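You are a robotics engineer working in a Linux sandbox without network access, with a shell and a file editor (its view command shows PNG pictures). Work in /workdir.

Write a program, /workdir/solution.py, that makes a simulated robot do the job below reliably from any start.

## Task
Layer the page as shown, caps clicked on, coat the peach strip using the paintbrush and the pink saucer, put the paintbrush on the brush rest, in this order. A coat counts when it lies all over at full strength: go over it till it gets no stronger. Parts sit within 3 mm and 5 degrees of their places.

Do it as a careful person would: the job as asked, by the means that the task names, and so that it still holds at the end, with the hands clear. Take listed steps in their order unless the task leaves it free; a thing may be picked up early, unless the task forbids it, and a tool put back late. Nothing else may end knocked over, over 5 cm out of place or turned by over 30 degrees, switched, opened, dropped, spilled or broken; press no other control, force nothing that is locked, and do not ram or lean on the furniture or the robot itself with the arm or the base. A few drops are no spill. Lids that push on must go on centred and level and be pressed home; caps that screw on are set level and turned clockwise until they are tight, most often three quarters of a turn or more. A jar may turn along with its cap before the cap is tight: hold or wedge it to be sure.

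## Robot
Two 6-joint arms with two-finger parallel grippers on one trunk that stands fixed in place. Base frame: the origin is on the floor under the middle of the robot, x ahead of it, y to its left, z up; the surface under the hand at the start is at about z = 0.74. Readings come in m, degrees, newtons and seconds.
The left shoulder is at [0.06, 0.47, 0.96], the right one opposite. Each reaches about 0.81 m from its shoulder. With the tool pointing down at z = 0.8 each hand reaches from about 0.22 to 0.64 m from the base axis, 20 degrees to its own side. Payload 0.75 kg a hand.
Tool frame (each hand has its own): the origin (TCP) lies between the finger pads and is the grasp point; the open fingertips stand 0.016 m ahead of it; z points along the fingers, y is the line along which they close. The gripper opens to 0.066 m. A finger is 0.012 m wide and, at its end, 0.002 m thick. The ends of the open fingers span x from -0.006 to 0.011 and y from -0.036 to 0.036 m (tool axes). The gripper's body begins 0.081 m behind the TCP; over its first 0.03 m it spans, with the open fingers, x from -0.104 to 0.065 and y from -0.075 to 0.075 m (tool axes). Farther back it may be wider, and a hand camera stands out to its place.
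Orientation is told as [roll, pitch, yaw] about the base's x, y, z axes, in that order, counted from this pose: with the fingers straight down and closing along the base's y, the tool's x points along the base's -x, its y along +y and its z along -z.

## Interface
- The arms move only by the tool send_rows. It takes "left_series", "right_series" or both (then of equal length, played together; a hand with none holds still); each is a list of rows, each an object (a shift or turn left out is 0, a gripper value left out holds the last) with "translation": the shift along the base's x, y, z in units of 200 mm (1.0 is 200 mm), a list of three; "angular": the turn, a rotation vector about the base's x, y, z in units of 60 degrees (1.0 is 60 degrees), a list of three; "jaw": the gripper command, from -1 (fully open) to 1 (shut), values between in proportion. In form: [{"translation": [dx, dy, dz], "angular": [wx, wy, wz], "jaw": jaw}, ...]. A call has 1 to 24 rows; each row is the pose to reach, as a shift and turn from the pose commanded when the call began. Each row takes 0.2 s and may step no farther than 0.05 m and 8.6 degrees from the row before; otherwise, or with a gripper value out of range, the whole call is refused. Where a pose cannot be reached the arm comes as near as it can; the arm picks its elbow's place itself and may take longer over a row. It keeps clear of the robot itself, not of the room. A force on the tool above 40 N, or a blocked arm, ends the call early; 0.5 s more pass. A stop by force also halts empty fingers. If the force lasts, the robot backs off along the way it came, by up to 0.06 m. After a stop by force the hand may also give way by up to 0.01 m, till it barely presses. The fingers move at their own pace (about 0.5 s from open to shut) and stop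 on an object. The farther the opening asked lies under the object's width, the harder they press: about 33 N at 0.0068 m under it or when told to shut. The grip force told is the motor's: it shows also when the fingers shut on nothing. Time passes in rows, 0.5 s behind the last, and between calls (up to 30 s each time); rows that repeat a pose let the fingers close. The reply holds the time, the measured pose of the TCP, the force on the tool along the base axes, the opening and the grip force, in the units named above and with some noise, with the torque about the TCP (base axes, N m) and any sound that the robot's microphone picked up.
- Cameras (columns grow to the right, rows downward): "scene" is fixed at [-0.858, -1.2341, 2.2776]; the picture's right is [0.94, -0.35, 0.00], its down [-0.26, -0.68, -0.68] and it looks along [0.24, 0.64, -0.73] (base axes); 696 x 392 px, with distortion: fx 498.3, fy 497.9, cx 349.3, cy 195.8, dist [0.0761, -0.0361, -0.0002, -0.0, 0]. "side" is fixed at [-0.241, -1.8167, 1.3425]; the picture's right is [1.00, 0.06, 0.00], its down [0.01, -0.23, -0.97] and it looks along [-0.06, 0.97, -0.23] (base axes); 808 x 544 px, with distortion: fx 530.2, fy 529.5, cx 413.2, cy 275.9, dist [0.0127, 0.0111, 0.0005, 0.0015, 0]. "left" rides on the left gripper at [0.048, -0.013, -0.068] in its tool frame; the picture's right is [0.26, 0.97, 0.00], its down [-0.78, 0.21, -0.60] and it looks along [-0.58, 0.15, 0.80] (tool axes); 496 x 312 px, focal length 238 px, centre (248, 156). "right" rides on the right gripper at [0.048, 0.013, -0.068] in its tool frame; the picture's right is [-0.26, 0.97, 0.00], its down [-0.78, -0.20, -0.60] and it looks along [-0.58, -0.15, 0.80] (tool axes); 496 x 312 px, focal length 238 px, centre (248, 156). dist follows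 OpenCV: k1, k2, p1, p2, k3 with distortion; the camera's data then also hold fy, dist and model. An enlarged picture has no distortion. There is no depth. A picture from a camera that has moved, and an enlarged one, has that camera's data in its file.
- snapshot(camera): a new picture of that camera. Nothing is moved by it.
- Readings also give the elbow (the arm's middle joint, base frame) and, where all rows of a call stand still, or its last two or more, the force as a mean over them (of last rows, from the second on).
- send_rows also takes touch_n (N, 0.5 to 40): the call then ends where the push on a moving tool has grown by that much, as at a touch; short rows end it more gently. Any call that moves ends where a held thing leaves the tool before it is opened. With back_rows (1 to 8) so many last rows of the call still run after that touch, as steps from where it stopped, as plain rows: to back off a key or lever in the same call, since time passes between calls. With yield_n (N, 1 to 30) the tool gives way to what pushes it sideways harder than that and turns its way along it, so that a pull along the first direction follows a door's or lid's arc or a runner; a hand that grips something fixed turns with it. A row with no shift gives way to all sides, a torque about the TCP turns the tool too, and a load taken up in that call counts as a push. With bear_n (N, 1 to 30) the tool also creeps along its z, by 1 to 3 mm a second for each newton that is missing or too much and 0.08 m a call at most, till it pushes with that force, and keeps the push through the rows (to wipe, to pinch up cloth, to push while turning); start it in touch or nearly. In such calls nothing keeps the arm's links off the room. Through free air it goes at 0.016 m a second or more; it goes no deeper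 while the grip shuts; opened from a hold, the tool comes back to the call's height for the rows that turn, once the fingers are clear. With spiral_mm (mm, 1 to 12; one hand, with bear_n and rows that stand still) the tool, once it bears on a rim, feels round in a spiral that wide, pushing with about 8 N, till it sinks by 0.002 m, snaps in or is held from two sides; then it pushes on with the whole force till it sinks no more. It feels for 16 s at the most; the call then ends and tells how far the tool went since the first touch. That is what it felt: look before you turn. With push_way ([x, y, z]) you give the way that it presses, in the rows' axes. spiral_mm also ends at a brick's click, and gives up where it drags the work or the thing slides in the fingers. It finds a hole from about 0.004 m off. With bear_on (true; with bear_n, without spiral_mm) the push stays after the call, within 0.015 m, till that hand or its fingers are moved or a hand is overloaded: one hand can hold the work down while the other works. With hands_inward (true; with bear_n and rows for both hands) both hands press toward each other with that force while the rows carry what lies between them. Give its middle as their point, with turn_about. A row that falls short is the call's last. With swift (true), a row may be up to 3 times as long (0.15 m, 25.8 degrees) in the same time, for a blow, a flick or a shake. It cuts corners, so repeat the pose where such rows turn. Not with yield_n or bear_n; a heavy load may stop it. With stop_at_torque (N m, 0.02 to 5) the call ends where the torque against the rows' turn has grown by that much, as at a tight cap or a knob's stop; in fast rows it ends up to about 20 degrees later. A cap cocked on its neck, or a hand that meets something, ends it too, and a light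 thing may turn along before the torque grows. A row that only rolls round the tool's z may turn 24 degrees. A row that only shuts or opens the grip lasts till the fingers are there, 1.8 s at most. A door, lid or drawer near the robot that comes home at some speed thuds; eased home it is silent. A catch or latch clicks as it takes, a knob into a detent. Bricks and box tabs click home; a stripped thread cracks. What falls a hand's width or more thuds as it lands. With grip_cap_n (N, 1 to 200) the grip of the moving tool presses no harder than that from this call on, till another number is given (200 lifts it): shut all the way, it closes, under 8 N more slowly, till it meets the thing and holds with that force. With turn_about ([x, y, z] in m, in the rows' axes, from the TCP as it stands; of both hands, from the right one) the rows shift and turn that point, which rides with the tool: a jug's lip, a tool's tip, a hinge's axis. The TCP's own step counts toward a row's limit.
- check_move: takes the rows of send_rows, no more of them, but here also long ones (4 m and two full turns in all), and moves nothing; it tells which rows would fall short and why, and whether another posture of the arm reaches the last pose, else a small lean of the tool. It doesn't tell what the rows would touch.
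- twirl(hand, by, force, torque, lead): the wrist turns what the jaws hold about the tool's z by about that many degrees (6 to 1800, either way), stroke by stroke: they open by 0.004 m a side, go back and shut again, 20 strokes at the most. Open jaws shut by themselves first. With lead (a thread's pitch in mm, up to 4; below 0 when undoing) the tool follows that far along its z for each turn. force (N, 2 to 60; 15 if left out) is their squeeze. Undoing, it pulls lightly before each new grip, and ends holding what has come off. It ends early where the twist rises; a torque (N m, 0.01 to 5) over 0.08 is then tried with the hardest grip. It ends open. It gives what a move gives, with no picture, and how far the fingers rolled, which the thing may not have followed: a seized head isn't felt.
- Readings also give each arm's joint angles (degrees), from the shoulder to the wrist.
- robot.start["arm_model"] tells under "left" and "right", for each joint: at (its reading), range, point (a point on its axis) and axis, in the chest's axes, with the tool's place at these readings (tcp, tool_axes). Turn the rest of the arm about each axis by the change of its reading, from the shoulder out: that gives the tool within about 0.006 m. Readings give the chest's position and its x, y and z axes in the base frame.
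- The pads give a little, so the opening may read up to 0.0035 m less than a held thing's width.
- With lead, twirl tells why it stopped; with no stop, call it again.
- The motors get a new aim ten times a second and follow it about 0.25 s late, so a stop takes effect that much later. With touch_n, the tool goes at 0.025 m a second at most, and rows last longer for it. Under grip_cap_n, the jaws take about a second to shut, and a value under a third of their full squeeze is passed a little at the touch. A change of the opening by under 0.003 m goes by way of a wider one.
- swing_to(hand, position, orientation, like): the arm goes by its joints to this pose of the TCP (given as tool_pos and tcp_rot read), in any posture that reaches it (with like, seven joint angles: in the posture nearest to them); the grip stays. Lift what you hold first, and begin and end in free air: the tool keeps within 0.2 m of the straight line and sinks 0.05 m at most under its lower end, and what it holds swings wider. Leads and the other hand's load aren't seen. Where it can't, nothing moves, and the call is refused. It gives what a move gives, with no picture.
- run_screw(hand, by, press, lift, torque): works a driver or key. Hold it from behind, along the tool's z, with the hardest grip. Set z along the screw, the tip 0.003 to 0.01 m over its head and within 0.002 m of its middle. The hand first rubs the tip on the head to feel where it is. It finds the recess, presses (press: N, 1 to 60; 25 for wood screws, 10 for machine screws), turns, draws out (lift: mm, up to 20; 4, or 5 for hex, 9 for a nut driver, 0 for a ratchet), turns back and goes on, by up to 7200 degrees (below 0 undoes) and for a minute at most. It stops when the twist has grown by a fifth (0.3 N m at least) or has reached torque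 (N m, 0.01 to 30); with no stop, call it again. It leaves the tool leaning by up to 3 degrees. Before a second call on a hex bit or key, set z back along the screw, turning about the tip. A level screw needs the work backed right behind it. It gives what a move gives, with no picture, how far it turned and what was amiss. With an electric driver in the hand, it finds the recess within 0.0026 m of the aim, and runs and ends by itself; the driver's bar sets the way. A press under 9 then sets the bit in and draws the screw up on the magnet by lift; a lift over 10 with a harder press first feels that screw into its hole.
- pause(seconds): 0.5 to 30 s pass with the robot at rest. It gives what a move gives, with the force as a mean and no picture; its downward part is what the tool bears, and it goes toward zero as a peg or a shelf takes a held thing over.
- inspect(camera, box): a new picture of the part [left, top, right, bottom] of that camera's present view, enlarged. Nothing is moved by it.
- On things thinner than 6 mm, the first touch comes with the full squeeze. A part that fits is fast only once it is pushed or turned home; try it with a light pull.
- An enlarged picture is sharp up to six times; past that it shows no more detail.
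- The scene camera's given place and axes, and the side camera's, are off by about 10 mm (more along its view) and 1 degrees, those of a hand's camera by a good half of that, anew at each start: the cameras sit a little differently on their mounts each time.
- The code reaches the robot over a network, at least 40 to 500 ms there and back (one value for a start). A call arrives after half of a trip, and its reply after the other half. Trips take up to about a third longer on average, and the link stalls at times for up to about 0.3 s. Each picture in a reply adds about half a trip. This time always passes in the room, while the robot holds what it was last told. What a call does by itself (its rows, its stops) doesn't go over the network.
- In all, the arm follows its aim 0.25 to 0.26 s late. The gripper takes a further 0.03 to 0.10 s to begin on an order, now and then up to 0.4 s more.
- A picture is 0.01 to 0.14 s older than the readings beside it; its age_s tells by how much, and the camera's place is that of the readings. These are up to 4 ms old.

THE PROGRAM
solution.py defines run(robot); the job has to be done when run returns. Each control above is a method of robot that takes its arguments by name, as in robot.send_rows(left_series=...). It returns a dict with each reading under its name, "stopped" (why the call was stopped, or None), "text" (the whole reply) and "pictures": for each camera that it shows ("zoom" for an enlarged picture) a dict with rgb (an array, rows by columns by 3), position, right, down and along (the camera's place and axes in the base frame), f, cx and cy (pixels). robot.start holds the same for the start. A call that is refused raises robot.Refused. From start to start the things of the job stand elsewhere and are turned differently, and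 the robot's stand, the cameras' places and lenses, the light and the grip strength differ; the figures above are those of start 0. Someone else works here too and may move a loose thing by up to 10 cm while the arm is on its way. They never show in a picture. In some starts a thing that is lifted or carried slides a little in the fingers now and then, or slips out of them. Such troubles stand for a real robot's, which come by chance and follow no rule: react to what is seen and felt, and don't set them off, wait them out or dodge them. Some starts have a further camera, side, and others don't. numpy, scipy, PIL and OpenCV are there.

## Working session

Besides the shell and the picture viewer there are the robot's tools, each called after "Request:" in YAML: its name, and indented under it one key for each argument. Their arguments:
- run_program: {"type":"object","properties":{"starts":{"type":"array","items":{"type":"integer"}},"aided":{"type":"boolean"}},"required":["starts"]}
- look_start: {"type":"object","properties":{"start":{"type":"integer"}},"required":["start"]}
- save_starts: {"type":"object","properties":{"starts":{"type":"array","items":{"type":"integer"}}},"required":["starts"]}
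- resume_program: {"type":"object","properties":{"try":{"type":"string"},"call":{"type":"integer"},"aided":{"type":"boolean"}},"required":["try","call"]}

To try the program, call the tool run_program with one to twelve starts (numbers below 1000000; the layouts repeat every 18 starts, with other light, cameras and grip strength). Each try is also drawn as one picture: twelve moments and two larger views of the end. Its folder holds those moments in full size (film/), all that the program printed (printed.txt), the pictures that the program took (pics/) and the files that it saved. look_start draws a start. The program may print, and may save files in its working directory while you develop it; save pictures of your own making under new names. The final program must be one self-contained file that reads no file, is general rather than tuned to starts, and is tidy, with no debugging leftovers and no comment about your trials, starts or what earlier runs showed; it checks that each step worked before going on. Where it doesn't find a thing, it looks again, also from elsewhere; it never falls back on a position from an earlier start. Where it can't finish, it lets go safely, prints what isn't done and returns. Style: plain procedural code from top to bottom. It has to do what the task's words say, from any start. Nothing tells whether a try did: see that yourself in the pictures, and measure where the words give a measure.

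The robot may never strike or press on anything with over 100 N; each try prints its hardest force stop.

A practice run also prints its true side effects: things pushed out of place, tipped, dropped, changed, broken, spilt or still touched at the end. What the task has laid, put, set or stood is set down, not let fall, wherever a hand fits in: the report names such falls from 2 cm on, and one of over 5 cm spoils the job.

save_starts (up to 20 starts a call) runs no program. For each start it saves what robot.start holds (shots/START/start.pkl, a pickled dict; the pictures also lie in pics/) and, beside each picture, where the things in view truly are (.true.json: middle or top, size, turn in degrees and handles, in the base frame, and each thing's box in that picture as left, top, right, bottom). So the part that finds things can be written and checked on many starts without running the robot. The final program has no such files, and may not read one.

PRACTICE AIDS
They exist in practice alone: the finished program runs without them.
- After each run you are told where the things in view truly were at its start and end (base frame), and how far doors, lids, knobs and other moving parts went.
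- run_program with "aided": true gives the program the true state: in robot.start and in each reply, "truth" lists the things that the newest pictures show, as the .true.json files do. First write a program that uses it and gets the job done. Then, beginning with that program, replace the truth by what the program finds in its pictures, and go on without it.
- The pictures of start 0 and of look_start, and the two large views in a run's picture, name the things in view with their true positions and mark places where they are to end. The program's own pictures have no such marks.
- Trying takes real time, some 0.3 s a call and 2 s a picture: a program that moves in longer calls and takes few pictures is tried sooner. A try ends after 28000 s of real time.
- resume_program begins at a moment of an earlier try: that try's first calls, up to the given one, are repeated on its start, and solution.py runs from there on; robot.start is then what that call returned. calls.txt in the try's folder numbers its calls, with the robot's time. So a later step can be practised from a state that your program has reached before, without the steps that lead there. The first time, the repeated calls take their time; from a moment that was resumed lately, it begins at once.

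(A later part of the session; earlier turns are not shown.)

Request:
run_program:
  starts: [112,113,114,115,116,117,118,119,120,121,122,123]
  aided: true

```text
start 112: the program ran to its end; ended at 693 s after 376 calls; force stops 0; side effects: none; picture: runs/094_start112/film.png
truly, at the start (base frame, m): blue strip middle [0.54, 0.175, 0.763], turned -90.0 degrees; blue strip middle [0.54, -0.2, 0.763], turned -90.0 degrees; black strip middle [0.54, 0.255, 0.763], turned -90.0 degrees; black strip middle [0.54, 0.325, 0.763], turned -90.0 degrees; peach strip middle [0.54, 0.088, 0.763], turned -90.0 degrees; post cap middle [0.402, -0.341, 0.755], turned 114.0 degrees; post cap middle [0.608, -0.264, 0.755], turned -166.0 degrees; post cap middle [0.354, -0.069, 0.746], turned -26.0 degrees; post cap middle [0.571, -0.253, 0.755], turned 94.0 degrees; post cap middle [0.443, -0.146, 0.755], turned -25.0 degrees; post cap middle [0.407, -0.379, 0.755], turned -78.0 degrees; paintbrush middle [0.517, -0.285, 0.77], turned 0.0 degrees; pink saucer middle [0.682, -0.378, 0.755], turned -63.0 degrees; brush rest top [0.515, -0.285, 0.765], turned 90.0 degrees; journal with brass posts middle [0.54, -0.05, 0.765], turned -90.0 degrees; brown work board middle [0.54, -0.05, 0.755], turned -90.0 degrees
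truly, at the end (base frame, m): blue strip middle [0.54, -0.01, 0.763], turned -90.0 degrees; blue strip middle [0.54, -0.09, 0.763], turned -90.0 degrees; black strip middle [0.54, -0.09, 0.767], turned -90.0 degrees; black strip middle [0.54, -0.01, 0.767], turned -90.0 degrees; peach strip middle [0.539, -0.049, 0.771], turned -90.0 degrees; post cap middle [0.453, -0.01, 0.776], turned 98.0 degrees; post cap middle [0.453, -0.05, 0.78], turned 146.0 degrees; post cap middle [0.625, -0.01, 0.776], turned -83.0 degrees; post cap middle [0.625, -0.05, 0.78], turned -163.0 degrees; post cap middle [0.625, -0.09, 0.776], turned -78.0 degrees; post cap middle [0.453, -0.09, 0.776], turned -49.0 degrees; paintbrush middle [0.517, -0.284, 0.77], turned -1.0 degrees; pink saucer middle [0.682, -0.378, 0.755], turned -63.0 degrees; brush rest top [0.515, -0.285, 0.765], turned 90.0 degrees
truly, parts that move: paintbrush bristles turns from -45 (shut) to 45 (open) degrees: 0.1 at the start, -21.6 to 0.1 on the way, 0.1 at the end

start 113: the program ran to its end; ended at 909 s after 457 calls; force stops 0; side effects: none; picture: runs/094_start113/film.png
truly, at the start (base frame, m): blue strip middle [0.49, 0.325, 0.763], turned -90.0 degrees; blue strip middle [0.49, -0.05, 0.763], turned -90.0 degrees; black strip middle [0.49, 0.405, 0.763], turned -90.0 degrees; black strip middle [0.49, 0.475, 0.763], turned -90.0 degrees; peach strip middle [0.49, 0.238, 0.763], turned -90.0 degrees; post cap middle [0.35, -0.151, 0.755], turned -38.0 degrees; post cap middle [0.459, -0.158, 0.755], turned 164.0 degrees; post cap middle [0.345, -0.277, 0.755], turned -168.0 degrees; post cap middle [0.635, -0.116, 0.755], turned 89.0 degrees; post cap middle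 [0.476, 0.0, 0.755], turned -128.0 degrees; paintbrush middle [0.573, -0.146, 0.756], turned -142.0 degrees; pink saucer middle [0.522, -0.335, 0.752], turned 40.0 degrees; brush rest top [0.465, -0.135, 0.765], turned 90.0 degrees; journal with brass posts middle [0.49, 0.1, 0.765], turned -90.0 degrees; brown work board middle [0.49, 0.1, 0.755], turned -90.0 degrees; paintbrush bristles middle [0.491, -0.211, 0.754], turned to 0.1 degrees (shut -45.0, open 45.0)
truly, at the end (base frame, m): blue strip middle [0.49, 0.14, 0.763], turned -90.0 degrees; blue strip middle [0.49, 0.06, 0.763], turned -90.0 degrees; black strip middle [0.49, 0.14, 0.767], turned -90.0 degrees; black strip middle [0.489, 0.06, 0.767], turned -90.0 degrees; peach strip middle [0.49, 0.1, 0.771], turned -90.0 degrees; post cap middle [0.575, 0.061, 0.776], turned -12.0 degrees; post cap middle [0.403, 0.141, 0.776], turned -177.0 degrees; post cap middle [0.575, 0.101, 0.78], turned -122.0 degrees; post cap middle [0.403, 0.061, 0.776], turned -137.0 degrees; post cap middle [0.403, 0.101, 0.78], turned 156.0 degrees; post cap middle [0.575, 0.141, 0.776], turned -142.0 degrees; paintbrush middle [0.465, -0.134, 0.771], turned 0.0 degrees; pink saucer middle [0.522, -0.336, 0.752], turned 39.0 degrees; brush rest top [0.465, -0.135, 0.765], turned 90.0 degrees
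truly, parts that move: paintbrush bristles turns from -45 (shut) to 45 (open) degrees: 0.1 at the start, -28.4 to 0.1 on the way, 0.1 at the end

start 114: the program ran to its end; ended at 725 s after 420 calls; force stops 0; side effects: none; picture: runs/094_start114/film.png
truly, at the start (base frame, m): blue strip middle [0.49, 0.225, 0.763], turned -90.0 degrees; blue strip middle [0.49, -0.15, 0.763], turned -90.0 degrees; black strip middle [0.49, 0.305, 0.763], turned -90.0 degrees; black strip middle [0.49, 0.375, 0.763], turned -90.0 degrees; peach strip middle [0.49, 0.138, 0.763], turned -90.0 degrees; post cap middle [0.325, -0.012, 0.746], turned 132.0 degrees; post cap middle [0.351, -0.262, 0.755], turned 68.0 degrees; post cap middle [0.482, -0.477, 0.746], turned -177.0 degrees; post cap middle [0.361, -0.354, 0.755], turned 15.0 degrees; post cap middle [0.469, -0.222, 0.755], turned 47.0 degrees; post cap middle [0.376, -0.481, 0.746], turned -81.0 degrees; paintbrush middle [0.449, -0.259, 0.761], turned 94.0 degrees; pink saucer middle [0.596, -0.29, 0.755], turned 135.0 degrees; brush rest top [0.465, -0.235, 0.765], turned 90.0 degrees; paintbrush bristles middle [0.442, -0.155, 0.771], turned to 0.1 degrees (shut -45.0, open 45.0); journal with brass posts middle [0.49, 0.0, 0.765], turned -90.0 degrees
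truly, at the end (base frame, m): blue strip middle [0.489, 0.04, 0.763], turned -90.0 degrees; blue strip middle [0.49, -0.04, 0.763], turned -90.0 degrees; black strip middle [0.49, 0.04, 0.767], turned -90.0 degrees; black strip middle [0.489, -0.04, 0.767], turned -90.0 degrees; peach strip middle [0.489, 0.0, 0.771], turned -90.0 degrees; post cap middle [0.575, 0.04, 0.776], turned 79.0 degrees; post cap middle [0.403, -0.04, 0.776], turned 145.0 degrees; post cap middle [0.403, 0.04, 0.776], turned -87.0 degrees; post cap middle [0.403, 0.0, 0.78], turned 121.0 degrees; post cap middle [0.575, -0.04, 0.776], turned 116.0 degrees; post cap middle [0.575, 0.0, 0.78], turned 11.0 degrees; paintbrush middle [0.466, -0.234, 0.77], turned 0.0 degrees; pink saucer middle [0.596, -0.29, 0.755], turned 135.0 degrees; brush rest top [0.465, -0.235, 0.765], turned 90.0 degrees; paintbrush bristles middle [0.571, -0.235, 0.771], turned to 0.1 degrees (shut -45.0, open 45.0)
truly, parts that move: paintbrush bristles turns from -45 (shut) to 45 (open) degrees: 0.1 at the start, -17.4 to 0.1 on the way, 0.1 at the end

start 115: the program ran to its end; ended at 853 s after 481 calls; force stops 0; side effects: none; picture: runs/094_start115/film.png
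truly, at the start (base frame, m): blue strip middle [0.44, 0.225, 0.763], turned -90.0 degrees; blue strip middle [0.44, -0.15, 0.763], turned -90.0 degrees; black strip middle [0.44, 0.305, 0.763], turned -90.0 degrees; black strip middle [0.44, 0.375, 0.763], turned -90.0 degrees; peach strip middle [0.44, 0.138, 0.763], turned -90.0 degrees; post cap middle [0.598, -0.164, 0.747], turned -90.0 degrees; post cap middle [0.282, -0.367, 0.746], turned -81.0 degrees; post cap middle [0.27, -0.086, 0.746], turned 153.0 degrees; post cap middle [0.435, -0.28, 0.755], turned 103.0 degrees; post cap middle [0.501, -0.371, 0.755], turned -179.0 degrees; post cap middle [0.258, -0.231, 0.746], turned 174.0 degrees; paintbrush middle [0.507, -0.238, 0.768], turned -178.0 degrees; pink saucer middle [0.536, -0.257, 0.755], turned -26.0 degrees; brush rest top [0.415, -0.235, 0.765], turned 90.0 degrees; paintbrush bristles middle [0.403, -0.242, 0.774], turned to 0.1 degrees (shut -45.0, open 45.0); journal with brass posts middle [0.44, 0.0, 0.765], turned -90.0 degrees
truly, at the end (base frame, m): blue strip middle [0.439, 0.039, 0.763], turned -90.0 degrees; blue strip middle [0.44, -0.04, 0.763], turned -90.0 degrees; black strip middle [0.44, 0.039, 0.767], turned -90.0 degrees; black strip middle [0.439, -0.04, 0.767], turned -90.0 degrees; peach strip middle [0.439, 0.0, 0.771], turned -90.0 degrees; post cap middle [0.353, -0.001, 0.78], turned 7.0 degrees; post cap middle [0.525, -0.001, 0.78], turned 149.0 degrees; post cap middle [0.525, 0.039, 0.776], turned -121.0 degrees; post cap middle [0.525, -0.041, 0.776], turned 178.0 degrees; post cap middle [0.353, 0.039, 0.776], turned -102.0 degrees; post cap middle [0.353, -0.041, 0.776], turned 89.0 degrees; paintbrush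 middle [0.416, -0.234, 0.771], turned 0.0 degrees; pink saucer middle [0.536, -0.257, 0.755], turned -26.0 degrees; brush rest top [0.415, -0.235, 0.765], turned 90.0 degrees; paintbrush bristles middle [0.52, -0.234, 0.772], turned to 0.1 degrees (shut -45.0, open 45.0)
truly, parts that move: paintbrush bristles turns from -45 (shut) to 45 (open) degrees: 0.1 at the start, -24.7 to 0.1 on the way, 0.1 at the end

start 116: the program ran to its end; ended at 948 s after 463 calls; force stops 0; side effects: none; picture: runs/094_start116/film.png
truly, at the start (base frame, m): blue strip middle [0.44, 0.275, 0.763], turned -90.0 degrees; blue strip middle [0.44, -0.1, 0.763], turned -90.0 degrees; black strip middle [0.44, 0.355, 0.763], turned -90.0 degrees; black strip middle [0.44, 0.425, 0.763], turned -90.0 degrees; peach strip middle [0.44, 0.188, 0.763], turned -90.0 degrees; post cap middle [0.342, -0.16, 0.755], turned -128.0 degrees; post cap middle [0.609, -0.109, 0.746], turned -122.0 degrees; post cap middle [0.45, -0.047, 0.755], turned -80.0 degrees; post cap middle [0.612, -0.285, 0.746], turned -39.0 degrees; paintbrush middle [0.509, -0.177, 0.764], turned 2.0 degrees; pink saucer middle [0.523, -0.314, 0.755], turned 87.0 degrees; brush rest top [0.415, -0.185, 0.765], turned 90.0 degrees; journal with brass posts middle [0.44, 0.05, 0.765], turned -90.0 degrees; brown work board middle [0.44, 0.05, 0.755], turned -90.0 degrees
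truly, at the end (base frame, m): blue strip middle [0.439, 0.091, 0.763], turned -90.0 degrees; blue strip middle [0.44, 0.011, 0.763], turned -90.0 degrees; black strip middle [0.44, 0.09, 0.767], turned -90.0 degrees; black strip middle [0.44, 0.011, 0.767], turned -90.0 degrees; peach strip middle [0.439, 0.051, 0.771], turned -90.0 degrees; post cap middle [0.526, 0.011, 0.776], turned -70.0 degrees; post cap middle [0.526, 0.051, 0.78], turned -4.0 degrees; post cap middle [0.526, 0.091, 0.776], turned -69.0 degrees; post cap middle [0.354, 0.051, 0.78], turned -112.0 degrees; post cap middle [0.354, 0.091, 0.776], turned 71.0 degrees; post cap middle [0.354, 0.011, 0.776], turned -150.0 degrees; paintbrush middle [0.417, -0.185, 0.77], turned -1.0 degrees; pink saucer middle [0.524, -0.314, 0.755], turned 87.0 degrees; brush rest top [0.415, -0.185, 0.765], turned 90.0 degrees; paintbrush bristles middle [0.522, -0.187, 0.771], turned to 0.1 degrees (shut -45.0, open 45.0)
truly, parts that move: paintbrush bristles turns from -45 (shut) to 45 (open) degrees: 0.1 at the start, -22.9 to 2.6 on the way, 0.1 at the end
[350] SETBACK the paintbrush has moved

start 117: the program ran to its end; ended at 769 s after 441 calls; force stops 0; side effects: none; picture: runs/094_start117/film.png
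truly, at the start (base frame, m): blue strip middle [0.44, 0.325, 0.763], turned -90.0 degrees; blue strip middle [0.44, -0.05, 0.763], turned -90.0 degrees; black strip middle [0.44, 0.405, 0.763], turned -90.0 degrees; black strip middle [0.44, 0.475, 0.763], turned -90.0 degrees; peach strip middle [0.44, 0.238, 0.763], turned -90.0 degrees; post cap middle [0.583, -0.092, 0.755], turned 61.0 degrees; post cap middle [0.302, 0.048, 0.755], turned 56.0 degrees; post cap middle [0.316, -0.366, 0.746], turned 112.0 degrees; post cap middle [0.258, -0.305, 0.746], turned 6.0 degrees; post cap middle [0.431, -0.181, 0.755], turned -144.0 degrees; post cap middle [0.528, -0.142, 0.755], turned 1.0 degrees; paintbrush middle [0.479, -0.097, 0.768], turned -91.0 degrees; pink saucer middle [0.543, -0.258, 0.755], turned -5.0 degrees; brush rest top [0.415, -0.135, 0.765], turned 90.0 degrees; journal with brass posts middle [0.44, 0.1, 0.765], turned -90.0 degrees; brown work board middle [0.44, 0.1, 0.755], turned -90.0 degrees
truly, at the end (base frame, m): blue strip middle [0.44, 0.139, 0.763], turned -90.0 degrees; blue strip middle [0.439, 0.059, 0.763], turned -90.0 degrees; black strip middle [0.439, 0.14, 0.767], turned -90.0 degrees; black strip middle [0.44, 0.06, 0.767], turned -90.0 degrees; peach strip middle [0.439, 0.099, 0.771], turned -90.0 degrees; post cap middle [0.525, 0.099, 0.78], turned 141.0 degrees; post cap middle [0.525, 0.139, 0.776], turned 21.0 degrees; post cap middle [0.353, 0.059, 0.776], turned 76.0 degrees; post cap middle [0.353, 0.099, 0.78], turned -60.0 degrees; post cap middle [0.525, 0.059, 0.776], turned -84.0 degrees; post cap middle [0.353, 0.139, 0.776], turned 42.0 degrees; paintbrush middle [0.416, -0.133, 0.771], turned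 -1.0 degrees; pink saucer middle [0.543, -0.258, 0.755], turned -5.0 degrees; brush rest top [0.415, -0.135, 0.765], turned 90.0 degrees; journal with brass posts middle [0.439, 0.099, 0.765], turned -90.0 degrees; paintbrush bristles middle [0.52, -0.134, 0.772], turned to 0.1 degrees (shut -45.0, open 45.0)
truly, parts that move: paintbrush bristles turns from -45 (shut) to 45 (open) degrees: -1.2 at the start, -23.3 to 0.1 on the way, 0.1 at the end

start 118: the program ran to its end; ended at 767 s after 457 calls; force stops 0; side effects: none; picture: runs/094_start118/film.png
truly, at the start (base frame, m): blue strip middle [0.49, 0.325, 0.763], turned -90.0 degrees; blue strip middle [0.49, -0.05, 0.763], turned -90.0 degrees; black strip middle [0.49, 0.405, 0.763], turned -90.0 degrees; black strip middle [0.49, 0.475, 0.763], turned -90.0 degrees; peach strip middle [0.49, 0.238, 0.763], turned -90.0 degrees; post cap middle [0.605, -0.196, 0.755], turned 157.0 degrees; post cap middle [0.307, -0.286, 0.746], turned 145.0 degrees; post cap middle [0.426, -0.168, 0.755], turned 41.0 degrees; post cap middle [0.363, 0.017, 0.755], turned -173.0 degrees; post cap middle [0.557, 0.001, 0.755], turned -44.0 degrees; post cap middle [0.322, -0.182, 0.746], turned -65.0 degrees; paintbrush middle [0.467, -0.135, 0.77], turned 0.0 degrees; pink saucer middle [0.441, -0.41, 0.746], turned -107.0 degrees; brush rest top [0.465, -0.135, 0.765], turned 90.0 degrees; journal with brass posts middle [0.49, 0.1, 0.765], turned -90.0 degrees; brown work board middle [0.49, 0.1, 0.755], turned -90.0 degrees
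truly, at the end (base frame, m): blue strip middle [0.489, 0.141, 0.763], turned -90.0 degrees; blue strip middle [0.49, 0.061, 0.763], turned -90.0 degrees; black strip middle [0.49, 0.141, 0.767], turned -90.0 degrees; black strip middle [0.49, 0.061, 0.767], turned -90.0 degrees; peach strip middle [0.489, 0.101, 0.771], turned -90.0 degrees; post cap middle [0.404, 0.06, 0.776], turned -174.0 degrees; post cap middle [0.576, 0.101, 0.78], turned -173.0 degrees; post cap middle [0.404, 0.14, 0.776], turned 1.0 degrees; post cap middle [0.576, 0.141, 0.776], turned -122.0 degrees; post cap middle [0.576, 0.061, 0.776], turned -11.0 degrees; post cap middle [0.404, 0.1, 0.78], turned -45.0 degrees; paintbrush middle [0.466, -0.135, 0.77], turned -1.0 degrees; pink saucer middle [0.441, -0.41, 0.746], turned -107.0 degrees; brush rest top [0.465, -0.134, 0.765], turned 90.0 degrees
truly, parts that move: paintbrush bristles turns from -45 (shut) to 45 (open) degrees: 0.1 at the start, -15.3 to 0.1 on the way, 0.1 at the end

start 119: the program ran to its end; ended at 716 s after 404 calls; force stops 0; side effects: none; picture: runs/094_start119/film.png
truly, at the start (base frame, m): blue strip middle [0.49, 0.275, 0.763], turned -90.0 degrees; blue strip middle [0.49, -0.1, 0.763], turned -90.0 degrees; black strip middle [0.49, 0.355, 0.763], turned -90.0 degrees; black strip middle [0.49, 0.425, 0.763], turned -90.0 degrees; peach strip middle [0.49, 0.188, 0.763], turned -90.0 degrees; post cap middle [0.357, -0.423, 0.746], turned -149.0 degrees; post cap middle [0.412, -0.217, 0.755], turned -72.0 degrees; post cap middle [0.347, -0.052, 0.755], turned -47.0 degrees; post cap middle [0.555, -0.05, 0.755], turned -117.0 degrees; post cap middle [0.508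, -0.421, 0.746], turned 11.0 degrees; post cap middle [0.418, -0.049, 0.755], turned 71.0 degrees; paintbrush middle [0.467, -0.185, 0.77], turned 0.0 degrees; pink saucer middle [0.466, -0.317, 0.755], turned -73.0 degrees; brush rest top [0.465, -0.185, 0.765], turned 90.0 degrees; journal with brass posts middle [0.49, 0.05, 0.765], turned -90.0 degrees; brown work board middle [0.49, 0.05, 0.755], turned -90.0 degrees
truly, at the end (base frame, m): blue strip middle [0.49, 0.09, 0.763], turned -90.0 degrees; blue strip middle [0.491, 0.01, 0.763], turned -90.0 degrees; black strip middle [0.49, 0.09, 0.767], turned -90.0 degrees; black strip middle [0.49, 0.01, 0.767], turned -90.0 degrees; peach strip middle [0.49, 0.051, 0.771], turned -90.0 degrees; post cap middle [0.404, 0.05, 0.78], turned -24.0 degrees; post cap middle [0.576, 0.05, 0.78], turned -63.0 degrees; post cap middle [0.576, 0.09, 0.776], turned -35.0 degrees; post cap middle [0.404, 0.09, 0.776], turned -130.0 degrees; post cap middle [0.404, 0.01, 0.776], turned 61.0 degrees; post cap middle [0.576, 0.01, 0.776], turned 115.0 degrees; paintbrush middle [0.463, -0.183, 0.771], turned -1.0 degrees; pink saucer middle [0.466, -0.317, 0.755], turned -73.0 degrees; brush rest top [0.465, -0.185, 0.765], turned 90.0 degrees; paintbrush bristles middle [0.568, -0.185, 0.772], turned to 0.1 degrees (shut -45.0, open 45.0)
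truly, parts that move: paintbrush bristles turns from -45 (shut) to 45 (open) degrees: 0.1 at the start, -21.4 to 0.1 on the way, 0.1 at the end

start 120: the program ran to its end; ended at 742 s after 424 calls; force stops 0; side effects: none; picture: runs/094_start120/film.png
truly, at the start (base frame, m): blue strip middle [0.49, 0.225, 0.763], turned -90.0 degrees; blue strip middle [0.49, -0.15, 0.763], turned -90.0 degrees; black strip middle [0.49, 0.305, 0.763], turned -90.0 degrees; black strip middle [0.49, 0.375, 0.763], turned -90.0 degrees; peach strip middle [0.49, 0.138, 0.763], turned -90.0 degrees; post cap middle [0.454, -0.234, 0.755], turned 68.0 degrees; post cap middle [0.421, -0.501, 0.746], turned -67.0 degrees; post cap middle [0.404, -0.207, 0.755], turned -119.0 degrees; post cap middle [0.544, -0.367, 0.755], turned 110.0 degrees; post cap middle [0.63, -0.235, 0.755], turned 103.0 degrees; post cap middle [0.479, -0.39, 0.755], turned 75.0 degrees; paintbrush middle [0.377, -0.25, 0.761], turned 50.0 degrees; pink saucer middle [0.625, -0.353, 0.755], turned 136.0 degrees; brush rest top [0.465, -0.235, 0.765], turned 90.0 degrees; paintbrush bristles middle [0.444, -0.17, 0.773], turned to 0.1 degrees (shut -45.0, open 45.0); journal with brass posts middle [0.49, 0.0, 0.765], turned -90.0 degrees
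truly, at the end (base frame, m): blue strip middle [0.489, 0.04, 0.763], turned -90.0 degrees; blue strip middle [0.489, -0.04, 0.763], turned -90.0 degrees; black strip middle [0.49, 0.04, 0.767], turned -90.0 degrees; black strip middle [0.489, -0.04, 0.767], turned -90.0 degrees; peach strip middle [0.49, 0.001, 0.771], turned -90.0 degrees; post cap middle [0.404, 0.0, 0.78], turned 106.0 degrees; post cap middle [0.576, 0.0, 0.78], turned 24.0 degrees; post cap middle [0.576, 0.04, 0.776], turned -9.0 degrees; post cap middle [0.404, 0.04, 0.776], turned -176.0 degrees; post cap middle [0.576, -0.04, 0.776], turned 135.0 degrees; post cap middle [0.404, -0.04, 0.776], turned 116.0 degrees; paintbrush middle [0.466, -0.235, 0.77], turned 0.0 degrees; pink saucer middle [0.625, -0.353, 0.755], turned 136.0 degrees; brush rest top [0.465, -0.235, 0.765], turned 90.0 degrees; paintbrush bristles middle [0.571, -0.235, 0.771], turned to 0.1 degrees (shut -45.0, open 45.0)
truly, parts that move: paintbrush bristles turns from -45 (shut) to 45 (open) degrees: 0.1 at the start, -21.2 to 0.1 on the way, 0.1 at the end

start 121: the program ran to its end; ended at 865 s after 456 calls; force stops 0; side effects: none; picture: runs/094_start121/film.png
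truly, at the start (base frame, m): blue strip middle [0.54, 0.375, 0.763], turned -90.0 degrees; blue strip middle [0.54, 0.0, 0.763], turned -90.0 degrees; black strip middle [0.54, 0.455, 0.763], turned -90.0 degrees; black strip middle [0.54, 0.525, 0.763], turned -90.0 degrees; peach strip middle [0.54, 0.288, 0.763], turned -90.0 degrees; post cap middle [0.364, 0.009, 0.746], turned 94.0 degrees; post cap middle [0.425, -0.262, 0.755], turned 142.0 degrees; post cap middle [0.362, 0.115, 0.746], turned -33.0 degrees; post cap middle [0.431, -0.106, 0.755], turned 98.0 degrees; post cap middle [0.561, -0.125, 0.755], turned -168.0 degrees; paintbrush middle [0.482, -0.06, 0.768], turned -38.0 degrees; pink saucer middle [0.573, -0.202, 0.755], turned -112.0 degrees; brush rest top [0.515, -0.085, 0.765], turned 90.0 degrees; paintbrush bristles middle [0.564, -0.125, 0.764], turned to -0.3 degrees (shut -45.0, open 45.0); journal with brass posts middle [0.54, 0.15, 0.765], turned -90.0 degrees; brown work board middle [0.54, 0.15, 0.755], turned -90.0 degrees
truly, at the end (base frame, m): blue strip middle [0.539, 0.191, 0.763], turned -90.0 degrees; blue strip middle [0.54, 0.109, 0.763], turned -90.0 degrees; black strip middle [0.54, 0.19, 0.767], turned -90.0 degrees; black strip middle [0.54, 0.109, 0.767], turned -90.0 degrees; peach strip middle [0.54, 0.15, 0.771], turned -91.0 degrees; post cap middle [0.454, 0.11, 0.776], turned -141.0 degrees; post cap middle [0.626, 0.19, 0.776], turned 95.0 degrees; post cap middle [0.454, 0.15, 0.78], turned -125.0 degrees; post cap middle [0.626, 0.11, 0.776], turned 32.0 degrees; post cap middle [0.454, 0.19, 0.776], turned 74.0 degrees; post cap middle [0.626, 0.15, 0.78], turned -157.0 degrees; paintbrush middle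 [0.516, -0.085, 0.77], turned 0.0 degrees; pink saucer middle [0.573, -0.202, 0.755], turned -112.0 degrees; brush rest top [0.515, -0.085, 0.765], turned 90.0 degrees; journal with brass posts middle [0.54, 0.15, 0.765], turned -90.0 degrees
truly, parts that move: paintbrush bristles turns from -45 (shut) to 45 (open) degrees: -0.3 at the start, -20.2 to 0.1 on the way, 0.1 at the end
[228] SETBACK the cap has moved
[332] SETBACK a cap doesn't click on its post

start 122: the program ran to its end; ended at 959 s after 458 calls; force stops 0; side effects: none; picture: runs/094_start122/film.png
truly, at the start (base frame, m): blue strip middle [0.44, 0.375, 0.763], turned -90.0 degrees; blue strip middle [0.44, 0.0, 0.763], turned -90.0 degrees; black strip middle [0.44, 0.455, 0.763], turned -90.0 degrees; black strip middle [0.44, 0.525, 0.763], turned -90.0 degrees; peach strip middle [0.44, 0.288, 0.763], turned -90.0 degrees; post cap middle [0.256, -0.195, 0.746], turned -147.0 degrees; post cap middle [0.39, -0.261, 0.755], turned -16.0 degrees; post cap middle [0.309, -0.262, 0.755], turned -159.0 degrees; post cap middle [0.314, -0.056, 0.755], turned 66.0 degrees; post cap middle [0.299, -0.203, 0.755], turned -5.0 degrees; post cap middle [0.584, 0.015, 0.755], turned 67.0 degrees; paintbrush middle [0.417, -0.085, 0.77], turned 0.0 degrees; pink saucer middle [0.508, -0.239, 0.755], turned -80.0 degrees; brush rest top [0.415, -0.085, 0.765], turned 90.0 degrees; paintbrush bristles middle [0.522, -0.085, 0.771], turned to 0.1 degrees (shut -45.0, open 45.0); journal with brass posts middle [0.44, 0.15, 0.765], turned -90.0 degrees
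truly, at the end (base frame, m): blue strip middle [0.44, 0.19, 0.763], turned -90.0 degrees; blue strip middle [0.44, 0.109, 0.763], turned -90.0 degrees; black strip middle [0.44, 0.19, 0.767], turned -90.0 degrees; black strip middle [0.44, 0.109, 0.767], turned -90.0 degrees; peach strip middle [0.439, 0.149, 0.771], turned -90.0 degrees; post cap middle [0.354, 0.19, 0.776], turned 155.0 degrees; post cap middle [0.354, 0.15, 0.78], turned 43.0 degrees; post cap middle [0.526, 0.15, 0.78], turned -94.0 degrees; post cap middle [0.526, 0.19, 0.776], turned 70.0 degrees; post cap middle [0.354, 0.11, 0.776], turned 71.0 degrees; post cap middle [0.526, 0.11, 0.776], turned 25.0 degrees; paintbrush middle [0.416, -0.083, 0.771], turned 0.0 degrees; pink saucer middle [0.508, -0.239, 0.755], turned -80.0 degrees; brush rest top [0.415, -0.085, 0.765], turned 90.0 degrees; journal with brass posts middle [0.44, 0.15, 0.765], turned -90.0 degrees; brown work board middle [0.44, 0.15, 0.755], turned -90.0 degrees
truly, parts that move: paintbrush bristles turns from -45 (shut) to 45 (open) degrees: 0.1 at the start, -23 to 0.2 on the way, 0.1 at the end
[210] SETBACK the cap has moved

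start 123: the program ran to its end; ended at 747 s after 413 calls; force stops 0; side effects: none; picture: runs/094_start123/film.png
truly, at the start (base frame, m): blue strip middle [0.44, 0.175, 0.763], turned -90.0 degrees; blue strip middle [0.44, -0.2, 0.763], turned -90.0 degrees; black strip middle [0.44, 0.255, 0.763], turned -90.0 degrees; black strip middle [0.44, 0.325, 0.763], turned -90.0 degrees; peach strip middle [0.44, 0.088, 0.763], turned -90.0 degrees; post cap middle [0.259, -0.385, 0.746], turned 51.0 degrees; post cap middle [0.581, -0.184, 0.755], turned 71.0 degrees; post cap middle [0.312, -0.227, 0.755], turned 151.0 degrees; post cap middle [0.334, -0.529, 0.746], turned -168.0 degrees; post cap middle [0.297, -0.28, 0.755], turned -79.0 degrees; post cap middle [0.584, -0.153, 0.755], turned -29.0 degrees; paintbrush middle [0.477, -0.254, 0.767], turned -88.0 degrees; pink saucer middle [0.534, -0.426, 0.755], turned 76.0 degrees; brush rest top [0.415, -0.285, 0.765], turned 90.0 degrees; journal with brass posts middle [0.44, -0.05, 0.765], turned -90.0 degrees; brown work board middle [0.44, -0.05, 0.755], turned -90.0 degrees
truly, at the end (base frame, m): blue strip middle [0.44, -0.011, 0.763], turned -90.0 degrees; blue strip middle [0.439, -0.091, 0.763], turned -90.0 degrees; black strip middle [0.44, -0.011, 0.767], turned -90.0 degrees; black strip middle [0.44, -0.091, 0.767], turned -90.0 degrees; peach strip middle [0.44, -0.051, 0.771], turned -90.0 degrees; post cap middle [0.353, -0.051, 0.78], turned 82.0 degrees; post cap middle [0.525, -0.091, 0.776], turned 97.0 degrees; post cap middle [0.353, -0.011, 0.776], turned 165.0 degrees; post cap middle [0.525, -0.051, 0.78], turned -39.0 degrees; post cap middle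 [0.353, -0.091, 0.776], turned -65.0 degrees; post cap middle [0.525, -0.011, 0.776], turned -30.0 degrees; paintbrush middle [0.416, -0.283, 0.77], turned 0.0 degrees; pink saucer middle [0.534, -0.426, 0.755], turned 77.0 degrees; brush rest top [0.415, -0.285, 0.765], turned 90.0 degrees; paintbrush bristles middle [0.521, -0.283, 0.771], turned to 0.1 degrees (shut -45.0, open 45.0)
truly, parts that move: paintbrush bristles turns from -45 (shut) to 45 (open) degrees: -1.4 at the start, -22.2 to 0.1 on the way, 0.1 at the end
```

```bash
cd /workdir && cat dev/pl.py && python3 dev/pl.py 094_start11{2,3,4,5,6,7,8,9} 094_start12{0,1,2,3} 2>&1 | cut -c1-200 | head -150
```

```text
import sys,re,glob
for d in sys.argv[1:]:
    d=sorted(glob.glob('/workdir/runs/'+d+'*'))[-1]; L=open(d+'/log.txt').read().split('\n'); print(d.split('/')[-1]); T=[];S=None;G=None
    on=False
    for l in L:
        if 'STEP coat' in l: on=True
        if not on: continue
        if 'T shown' in l and 'pitch' in l: m=re.search(r'pitch (\S+) roll (\S+) err \[(.*)\]',l); T.append((float(m[1]),m[2],[float(x) for x in m[3].split()]))
        if 'SHOWN' in l: G=re.search(r'grip \[\s*(\S+)',l)[1]
        if 'STROKE' in l: S=re.sub(r'\s+',' ',l.split('STROKE')[1]); n=len(T)
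        if 'TAKE' in l or 'SETB' in l: print('   ',l[:70])
        if 'shades' in l:
            s=l.split('shades')[1]
            if S: print('  x',G,'roll',T[-1][1],'p %.0f creep %.1f'%(T[n-1][0],T[n-1][0]-T[-1][0]),'ez',T[n-1][2][2],re.sub(r', -?\d\.\d\)',')',S),s)
            else: print('  -',s)
            S=None
094_start112
    [283] TAKE right brush [ -23 -235   30] tilt 0 yaw 0 pitch 29 w 0.03 s
  -  105/101 106/103 108/102 109/107 102/104 105/101 102/99
  x -14 roll -28 p 29 creep 6.3 ez -1.3  14 0.0 [(50, 25), (70, 35)]  105/62 103/60 104/57 103/61 61/58 71/66 96/91
  x -13 roll -29 p 23 creep 4.3 ez -1.0  6 0.0 [(70, 35), (70, 35)]  65/61 65/59 61/56 60/59 55/56 65/60 63/58
  x -13 roll -29 p 18 creep 4.2 ez -1.6  14 0.0 [(70, 30), (70, 35)]  65/61 63/58 60/55 58/58 54/55 64/59 61/57
094_start113
    [348] TAKE right brush [ -19 -328   16] tilt 1 yaw -14 pitch 43 w 0.03
    [369] TAKE right brush [  -6 -149   26] tilt 0 yaw 0 pitch 50 w 0.03 s
  -  106/100 106/103 109/103 110/107 101/104 105/100 103/98
  x -22 roll -30 p 55 creep 3.8 ez -0.4  14 0.0 [(50, 35), (70, 35)]  96/59 68/60 58/56 58/58 87/85 101/92 104/99
  x -22 roll -29 p 52 creep 4.3 ez -0.9  7 0.0 [(60, 35), (70, 35)]  63/59 63/60 59/55 58/58 53/56 62/58 62/59
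  x -24 roll -29 p 48 creep 3.3 ez -0.6  14 0.0 [(50, 30), (70, 35)]  63/59 62/59 58/55 58/58 53/55 62/58 62/58
094_start114
    [308] TAKE right brush [  47 -534    7] tilt 1 yaw 1 pitch 13 w 0.03 s
    [330] TAKE right brush [  -7 -151   26] tilt 0 yaw 0 pitch 29 w 0.03 s
  -  106/101 108/103 111/103 112/108 103/106 107/102 103/99
  x -16 roll -29 p 29 creep 2.3 ez -0.6  14 0.0 [(60, 35), (70, 35)]  64/59 90/58 98/55 99/58 97/87 103/93 102/98
  x -15 roll -29 p 26 creep 5.2 ez -1.2  9 0.0 [(60, 35), (70, 35)]  64/59 63/58 61/55 60/58 55/56 65/60 62/58
  x -16 roll -28 p 21 creep 3.3 ez -0.5  14 0.0 [(70, 35), (70, 35)]  64/59 63/57 60/54 59/57 54/55 64/59 61/57
094_start115
    [353] TAKE right brush [  39 -525    7] tilt 1 yaw 14 pitch 13 w 0.03 
    [371] TAKE right brush [  -7 -150   26] tilt 0 yaw 0 pitch 29 w 0.03 s
  -  105/101 107/103 109/103 110/107 104/105 107/102 104/101
  x -15 roll -30 p 29 creep 1.9 ez -1.5  14 0.0 [(50, 35), (70, 35)]  100/62 97/58 98/57 100/61 97/58 103/72 103/99
  x -15 roll -30 p 27 creep 2.8 ez 0.6  8 0.0 [(50, 35), (70, 35)]  67/61 64/59 63/57 62/61 57/59 68/71 63/98
  x -15 roll -29 p 24 creep 1.6 ez -0.8  1 0.0 [(60, 35), (70, 35)]  67/61 64/58 63/57 62/61 57/58 68/63 63/61
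  x -15 roll -29 p 22 creep -0.3 ez -0.8  14 0.0 [(60, 35), (70, 35)]  67/61 63/58 62/56 60/59 56/56 67/62 62/59
094_start116
    [347] TAKE right brush [   0 -316   16] tilt 1 yaw 29 pitch 13 w 0.03 
    [350] SETBACK the paintbrush has moved
    [357] TAKE right brush [  65 -244   16] tilt 1 yaw 22 pitch 13 w 0.03 
    [374] TAKE right brush [  -6 -150   26] tilt 0 yaw 0 pitch 44 w 0.03 s
  -  105/102 106/104 108/104 109/108 103/106 105/102 102/100
  x -17 roll -31 p 45 creep 2.1 ez -1.4  14 0.0 [(50, 35), (70, 35)]  65/61 63/59 61/57 61/61 93/93 104/97 102/100
  x -17 roll -30 p 43 creep 2.5 ez -1.3  6 0.0 [(50, 35), (70, 35)]  66/62 64/59 62/57 61/61 55/59 66/62 62/60
  x -17 roll -30 p 41 creep 2.0 ez -1.7  14 0.0 [(50, 35), (70, 35)]  66/62 64/60 62/58 61/62 56/59 66/63 62/61
094_start117
    [332] TAKE right brush [  40 -495    7] tilt 1 yaw -15 pitch 43 w 0.03
    [352] TAKE right brush [  -8 -149   26] tilt 0 yaw 0 pitch 49 w 0.03 s
  -  105/99 107/102 110/103 110/108 102/106 105/100 101/98
  x -17 roll -33 p 50 creep 7.8 ez -1.4  14 0.0 [(50, 35), (70, 35)]  101/94 100/95 103/95 108/101 98/95 91/84 61/58
  x -17 roll -32 p 43 creep 0.5 ez -0.8  12 0.0 [(70, 35), (70, 35)]  65/60 64/58 62/57 60/61 55/58 65/61 61/58
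  x -17 roll -31 p 42 creep 0.1 ez -0.2  14 0.0 [(70, 35), (70, 35)]  65/61 64/58 62/57 61/61 56/58 65/62 61/59
094_start118
    [368] TAKE right brush [ -22 -236   30] tilt 0 yaw 0 pitch 50 w 0.03 s
  -  105/100 106/103 110/103 111/108 102/105 105/101 104/99
  x -18 roll -30 p 50 creep 4.1 ez -1.1  14 0.0 [(50, 30), (70, 35)]  64/60 89/59 97/56 99/59 99/90 103/95 100/96
  x -17 roll -29 p 45 creep 5.3 ez -1.3  9 0.0 [(60, 30), (70, 35)]  64/60 64/59 61/56 60/59 54/56 64/59 62/58
  x -18 roll -29 p 40 creep 6.7 ez -1.3  14 0.0 [(60, 25), (70, 35)]  64/60 63/58 60/56 59/59 54/56 63/59 62/58
094_start119
    [314] TAKE right brush [ -23 -235   30] tilt 0 yaw 0 pitch 49 w 0.03 s
  -  103/100 104/103 107/102 108/106 100/104 103/100 103/99
  x -23 roll -29 p 52 creep 0.5 ez -0.7  14 0.0 [(50, 35), (70, 35)]  104/59 71/59 64/55 101/58 59/55 68/64 103/96
  x -22 roll -29 p 52 creep 2.0 ez 0.2  4 0.0 [(50, 35), (70, 35)]  62/59 63/58 59/55 58/58 53/55 62/59 62/58
  x -27 roll -29 p 53 creep -0.2 ez 0.0  14 0.0 [(50, 35), (70, 35)]  64/61 62/59 58/55 57/59 52/55 63/60 61/58
094_start120
    [312] TAKE right brush [  -1 -327   16] tilt 1 yaw 29 pitch 13 w 0.03 
    [333] TAKE right brush [  -9 -151   26] tilt 0 yaw 0 pitch 29 w 0.03 s
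  -  105/101 105/102 107/102 108/105 101/104 104/101 103/99
  x -19 roll -30 p 29 creep 2.1 ez -1.6  14 0.0 [(70, 35), (70, 35)]  102/95 73/67 60/55 60/58 54/56 68/64 104/99
  x -19 roll -29 p 28 creep 1.6 ez -0.6  4 0.0 [(70, 35), (70, 35)]  63/58 65/59 59/55 59/58 54/56 62/58 63/60
  x -19 roll -29 p 26 creep 1.4 ez -0.2  14 0.0 [(70, 35), (70, 35)]  63/60 63/60 58/56 57/59 52/56 62/59 63/60
094_start121
    [347] TAKE right brush [  -2 -495    7] tilt 1 yaw -15 pitch 48 w 0.03
  -  105/101 106/103 109/103 110/107 103/105 105/101 102/99
  x -84 roll -3 p 50 creep 3.9 ez -3.7  14 0.0 [(50, 25), (70, 35)]  63/59 64/60 66/57 99/61 97/93 101/99 96/96
  x -84 roll -21 p 48 creep 2.6 ez -4.2  7 0.0 [(60, 25), (70, 35)]  64/60 65/61 61/58 62/62 56/60 64/62 63/62
  x -89 roll -28 p 45 creep 1.8 ez -1.7  14 0.0 [(60, 25), (70, 35)]  65/60 63/59 60/55 59/58 55/56 65/60 62/59
    [438] TAKE right brush [ -30 -235   30] tilt 0 yaw 0 pitch 49 w 0.03 s
094_start122
    [329] TAKE right brush [ -22 -235   30] tilt 0 yaw 0 pitch 50 w 0.03 s
  -  104/100 104/102 106/102 107/105 101/103 104/100 102/98
  x -18 roll -32 p 50 creep 6.5 ez -1.5  14 0.0 [(50, 25), (70, 35)]  103/100 70/101 61/101 60/103 90/102 100/100 99/98
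  x -17 roll -31 p 43 creep 2.6 ez -0.4  11 0.0 [(60, 25), (70, 35)]  63/97 61/63 59/54 58/57 53/54 63/59 60/56
  x -18 roll -31 p 41 creep 0.1 ez -1.0  1 0.0 [(70, 25), (70, 35)]  63/59 62/57 59/54 57/57 53/54 63/58 60/56
  x -23 roll -31 p 41 creep 1.8 ez -0.7  14 0.0 [(70, 25), (70, 35)]  63/59 62/57 59/54 58/57 53/54 64/59 60/56
    [438] TAKE right brush [ -30 -230   30] tilt 0 yaw 0 pitch 45 w 0.03 s
094_start123
    [305] TAKE right brush [  40 -525    7] tilt 1 yaw 14 pitch 13 w 0.03 
    [323] TAKE right brush [  -8 -149   26] tilt 0 yaw 0 pitch 29 w 0.03 s
  -  105/101 105/103 107/102 108/106 102/104 105/101 102/99
  x -16 roll -33 p 29 creep 6.8 ez -1.0  14 0.0 [(50, 35), (70, 35)]  105/93 97/64 98/55 102/58 95/56 99/65 97/94
  x -16 roll -31 p 22 creep 0.6 ez 0.0  9 0.0 [(50, 35), (70, 35)]  64/60 63/58 60/55 59/58 54/56 64/59 62/58
  x -16 roll -31 p 22 creep 1.1 ez -1.1  14 0.0 [(50, 35), (70, 35)]  64/60 63/58 60/55 59/58 55/56 65/59 62/59
```

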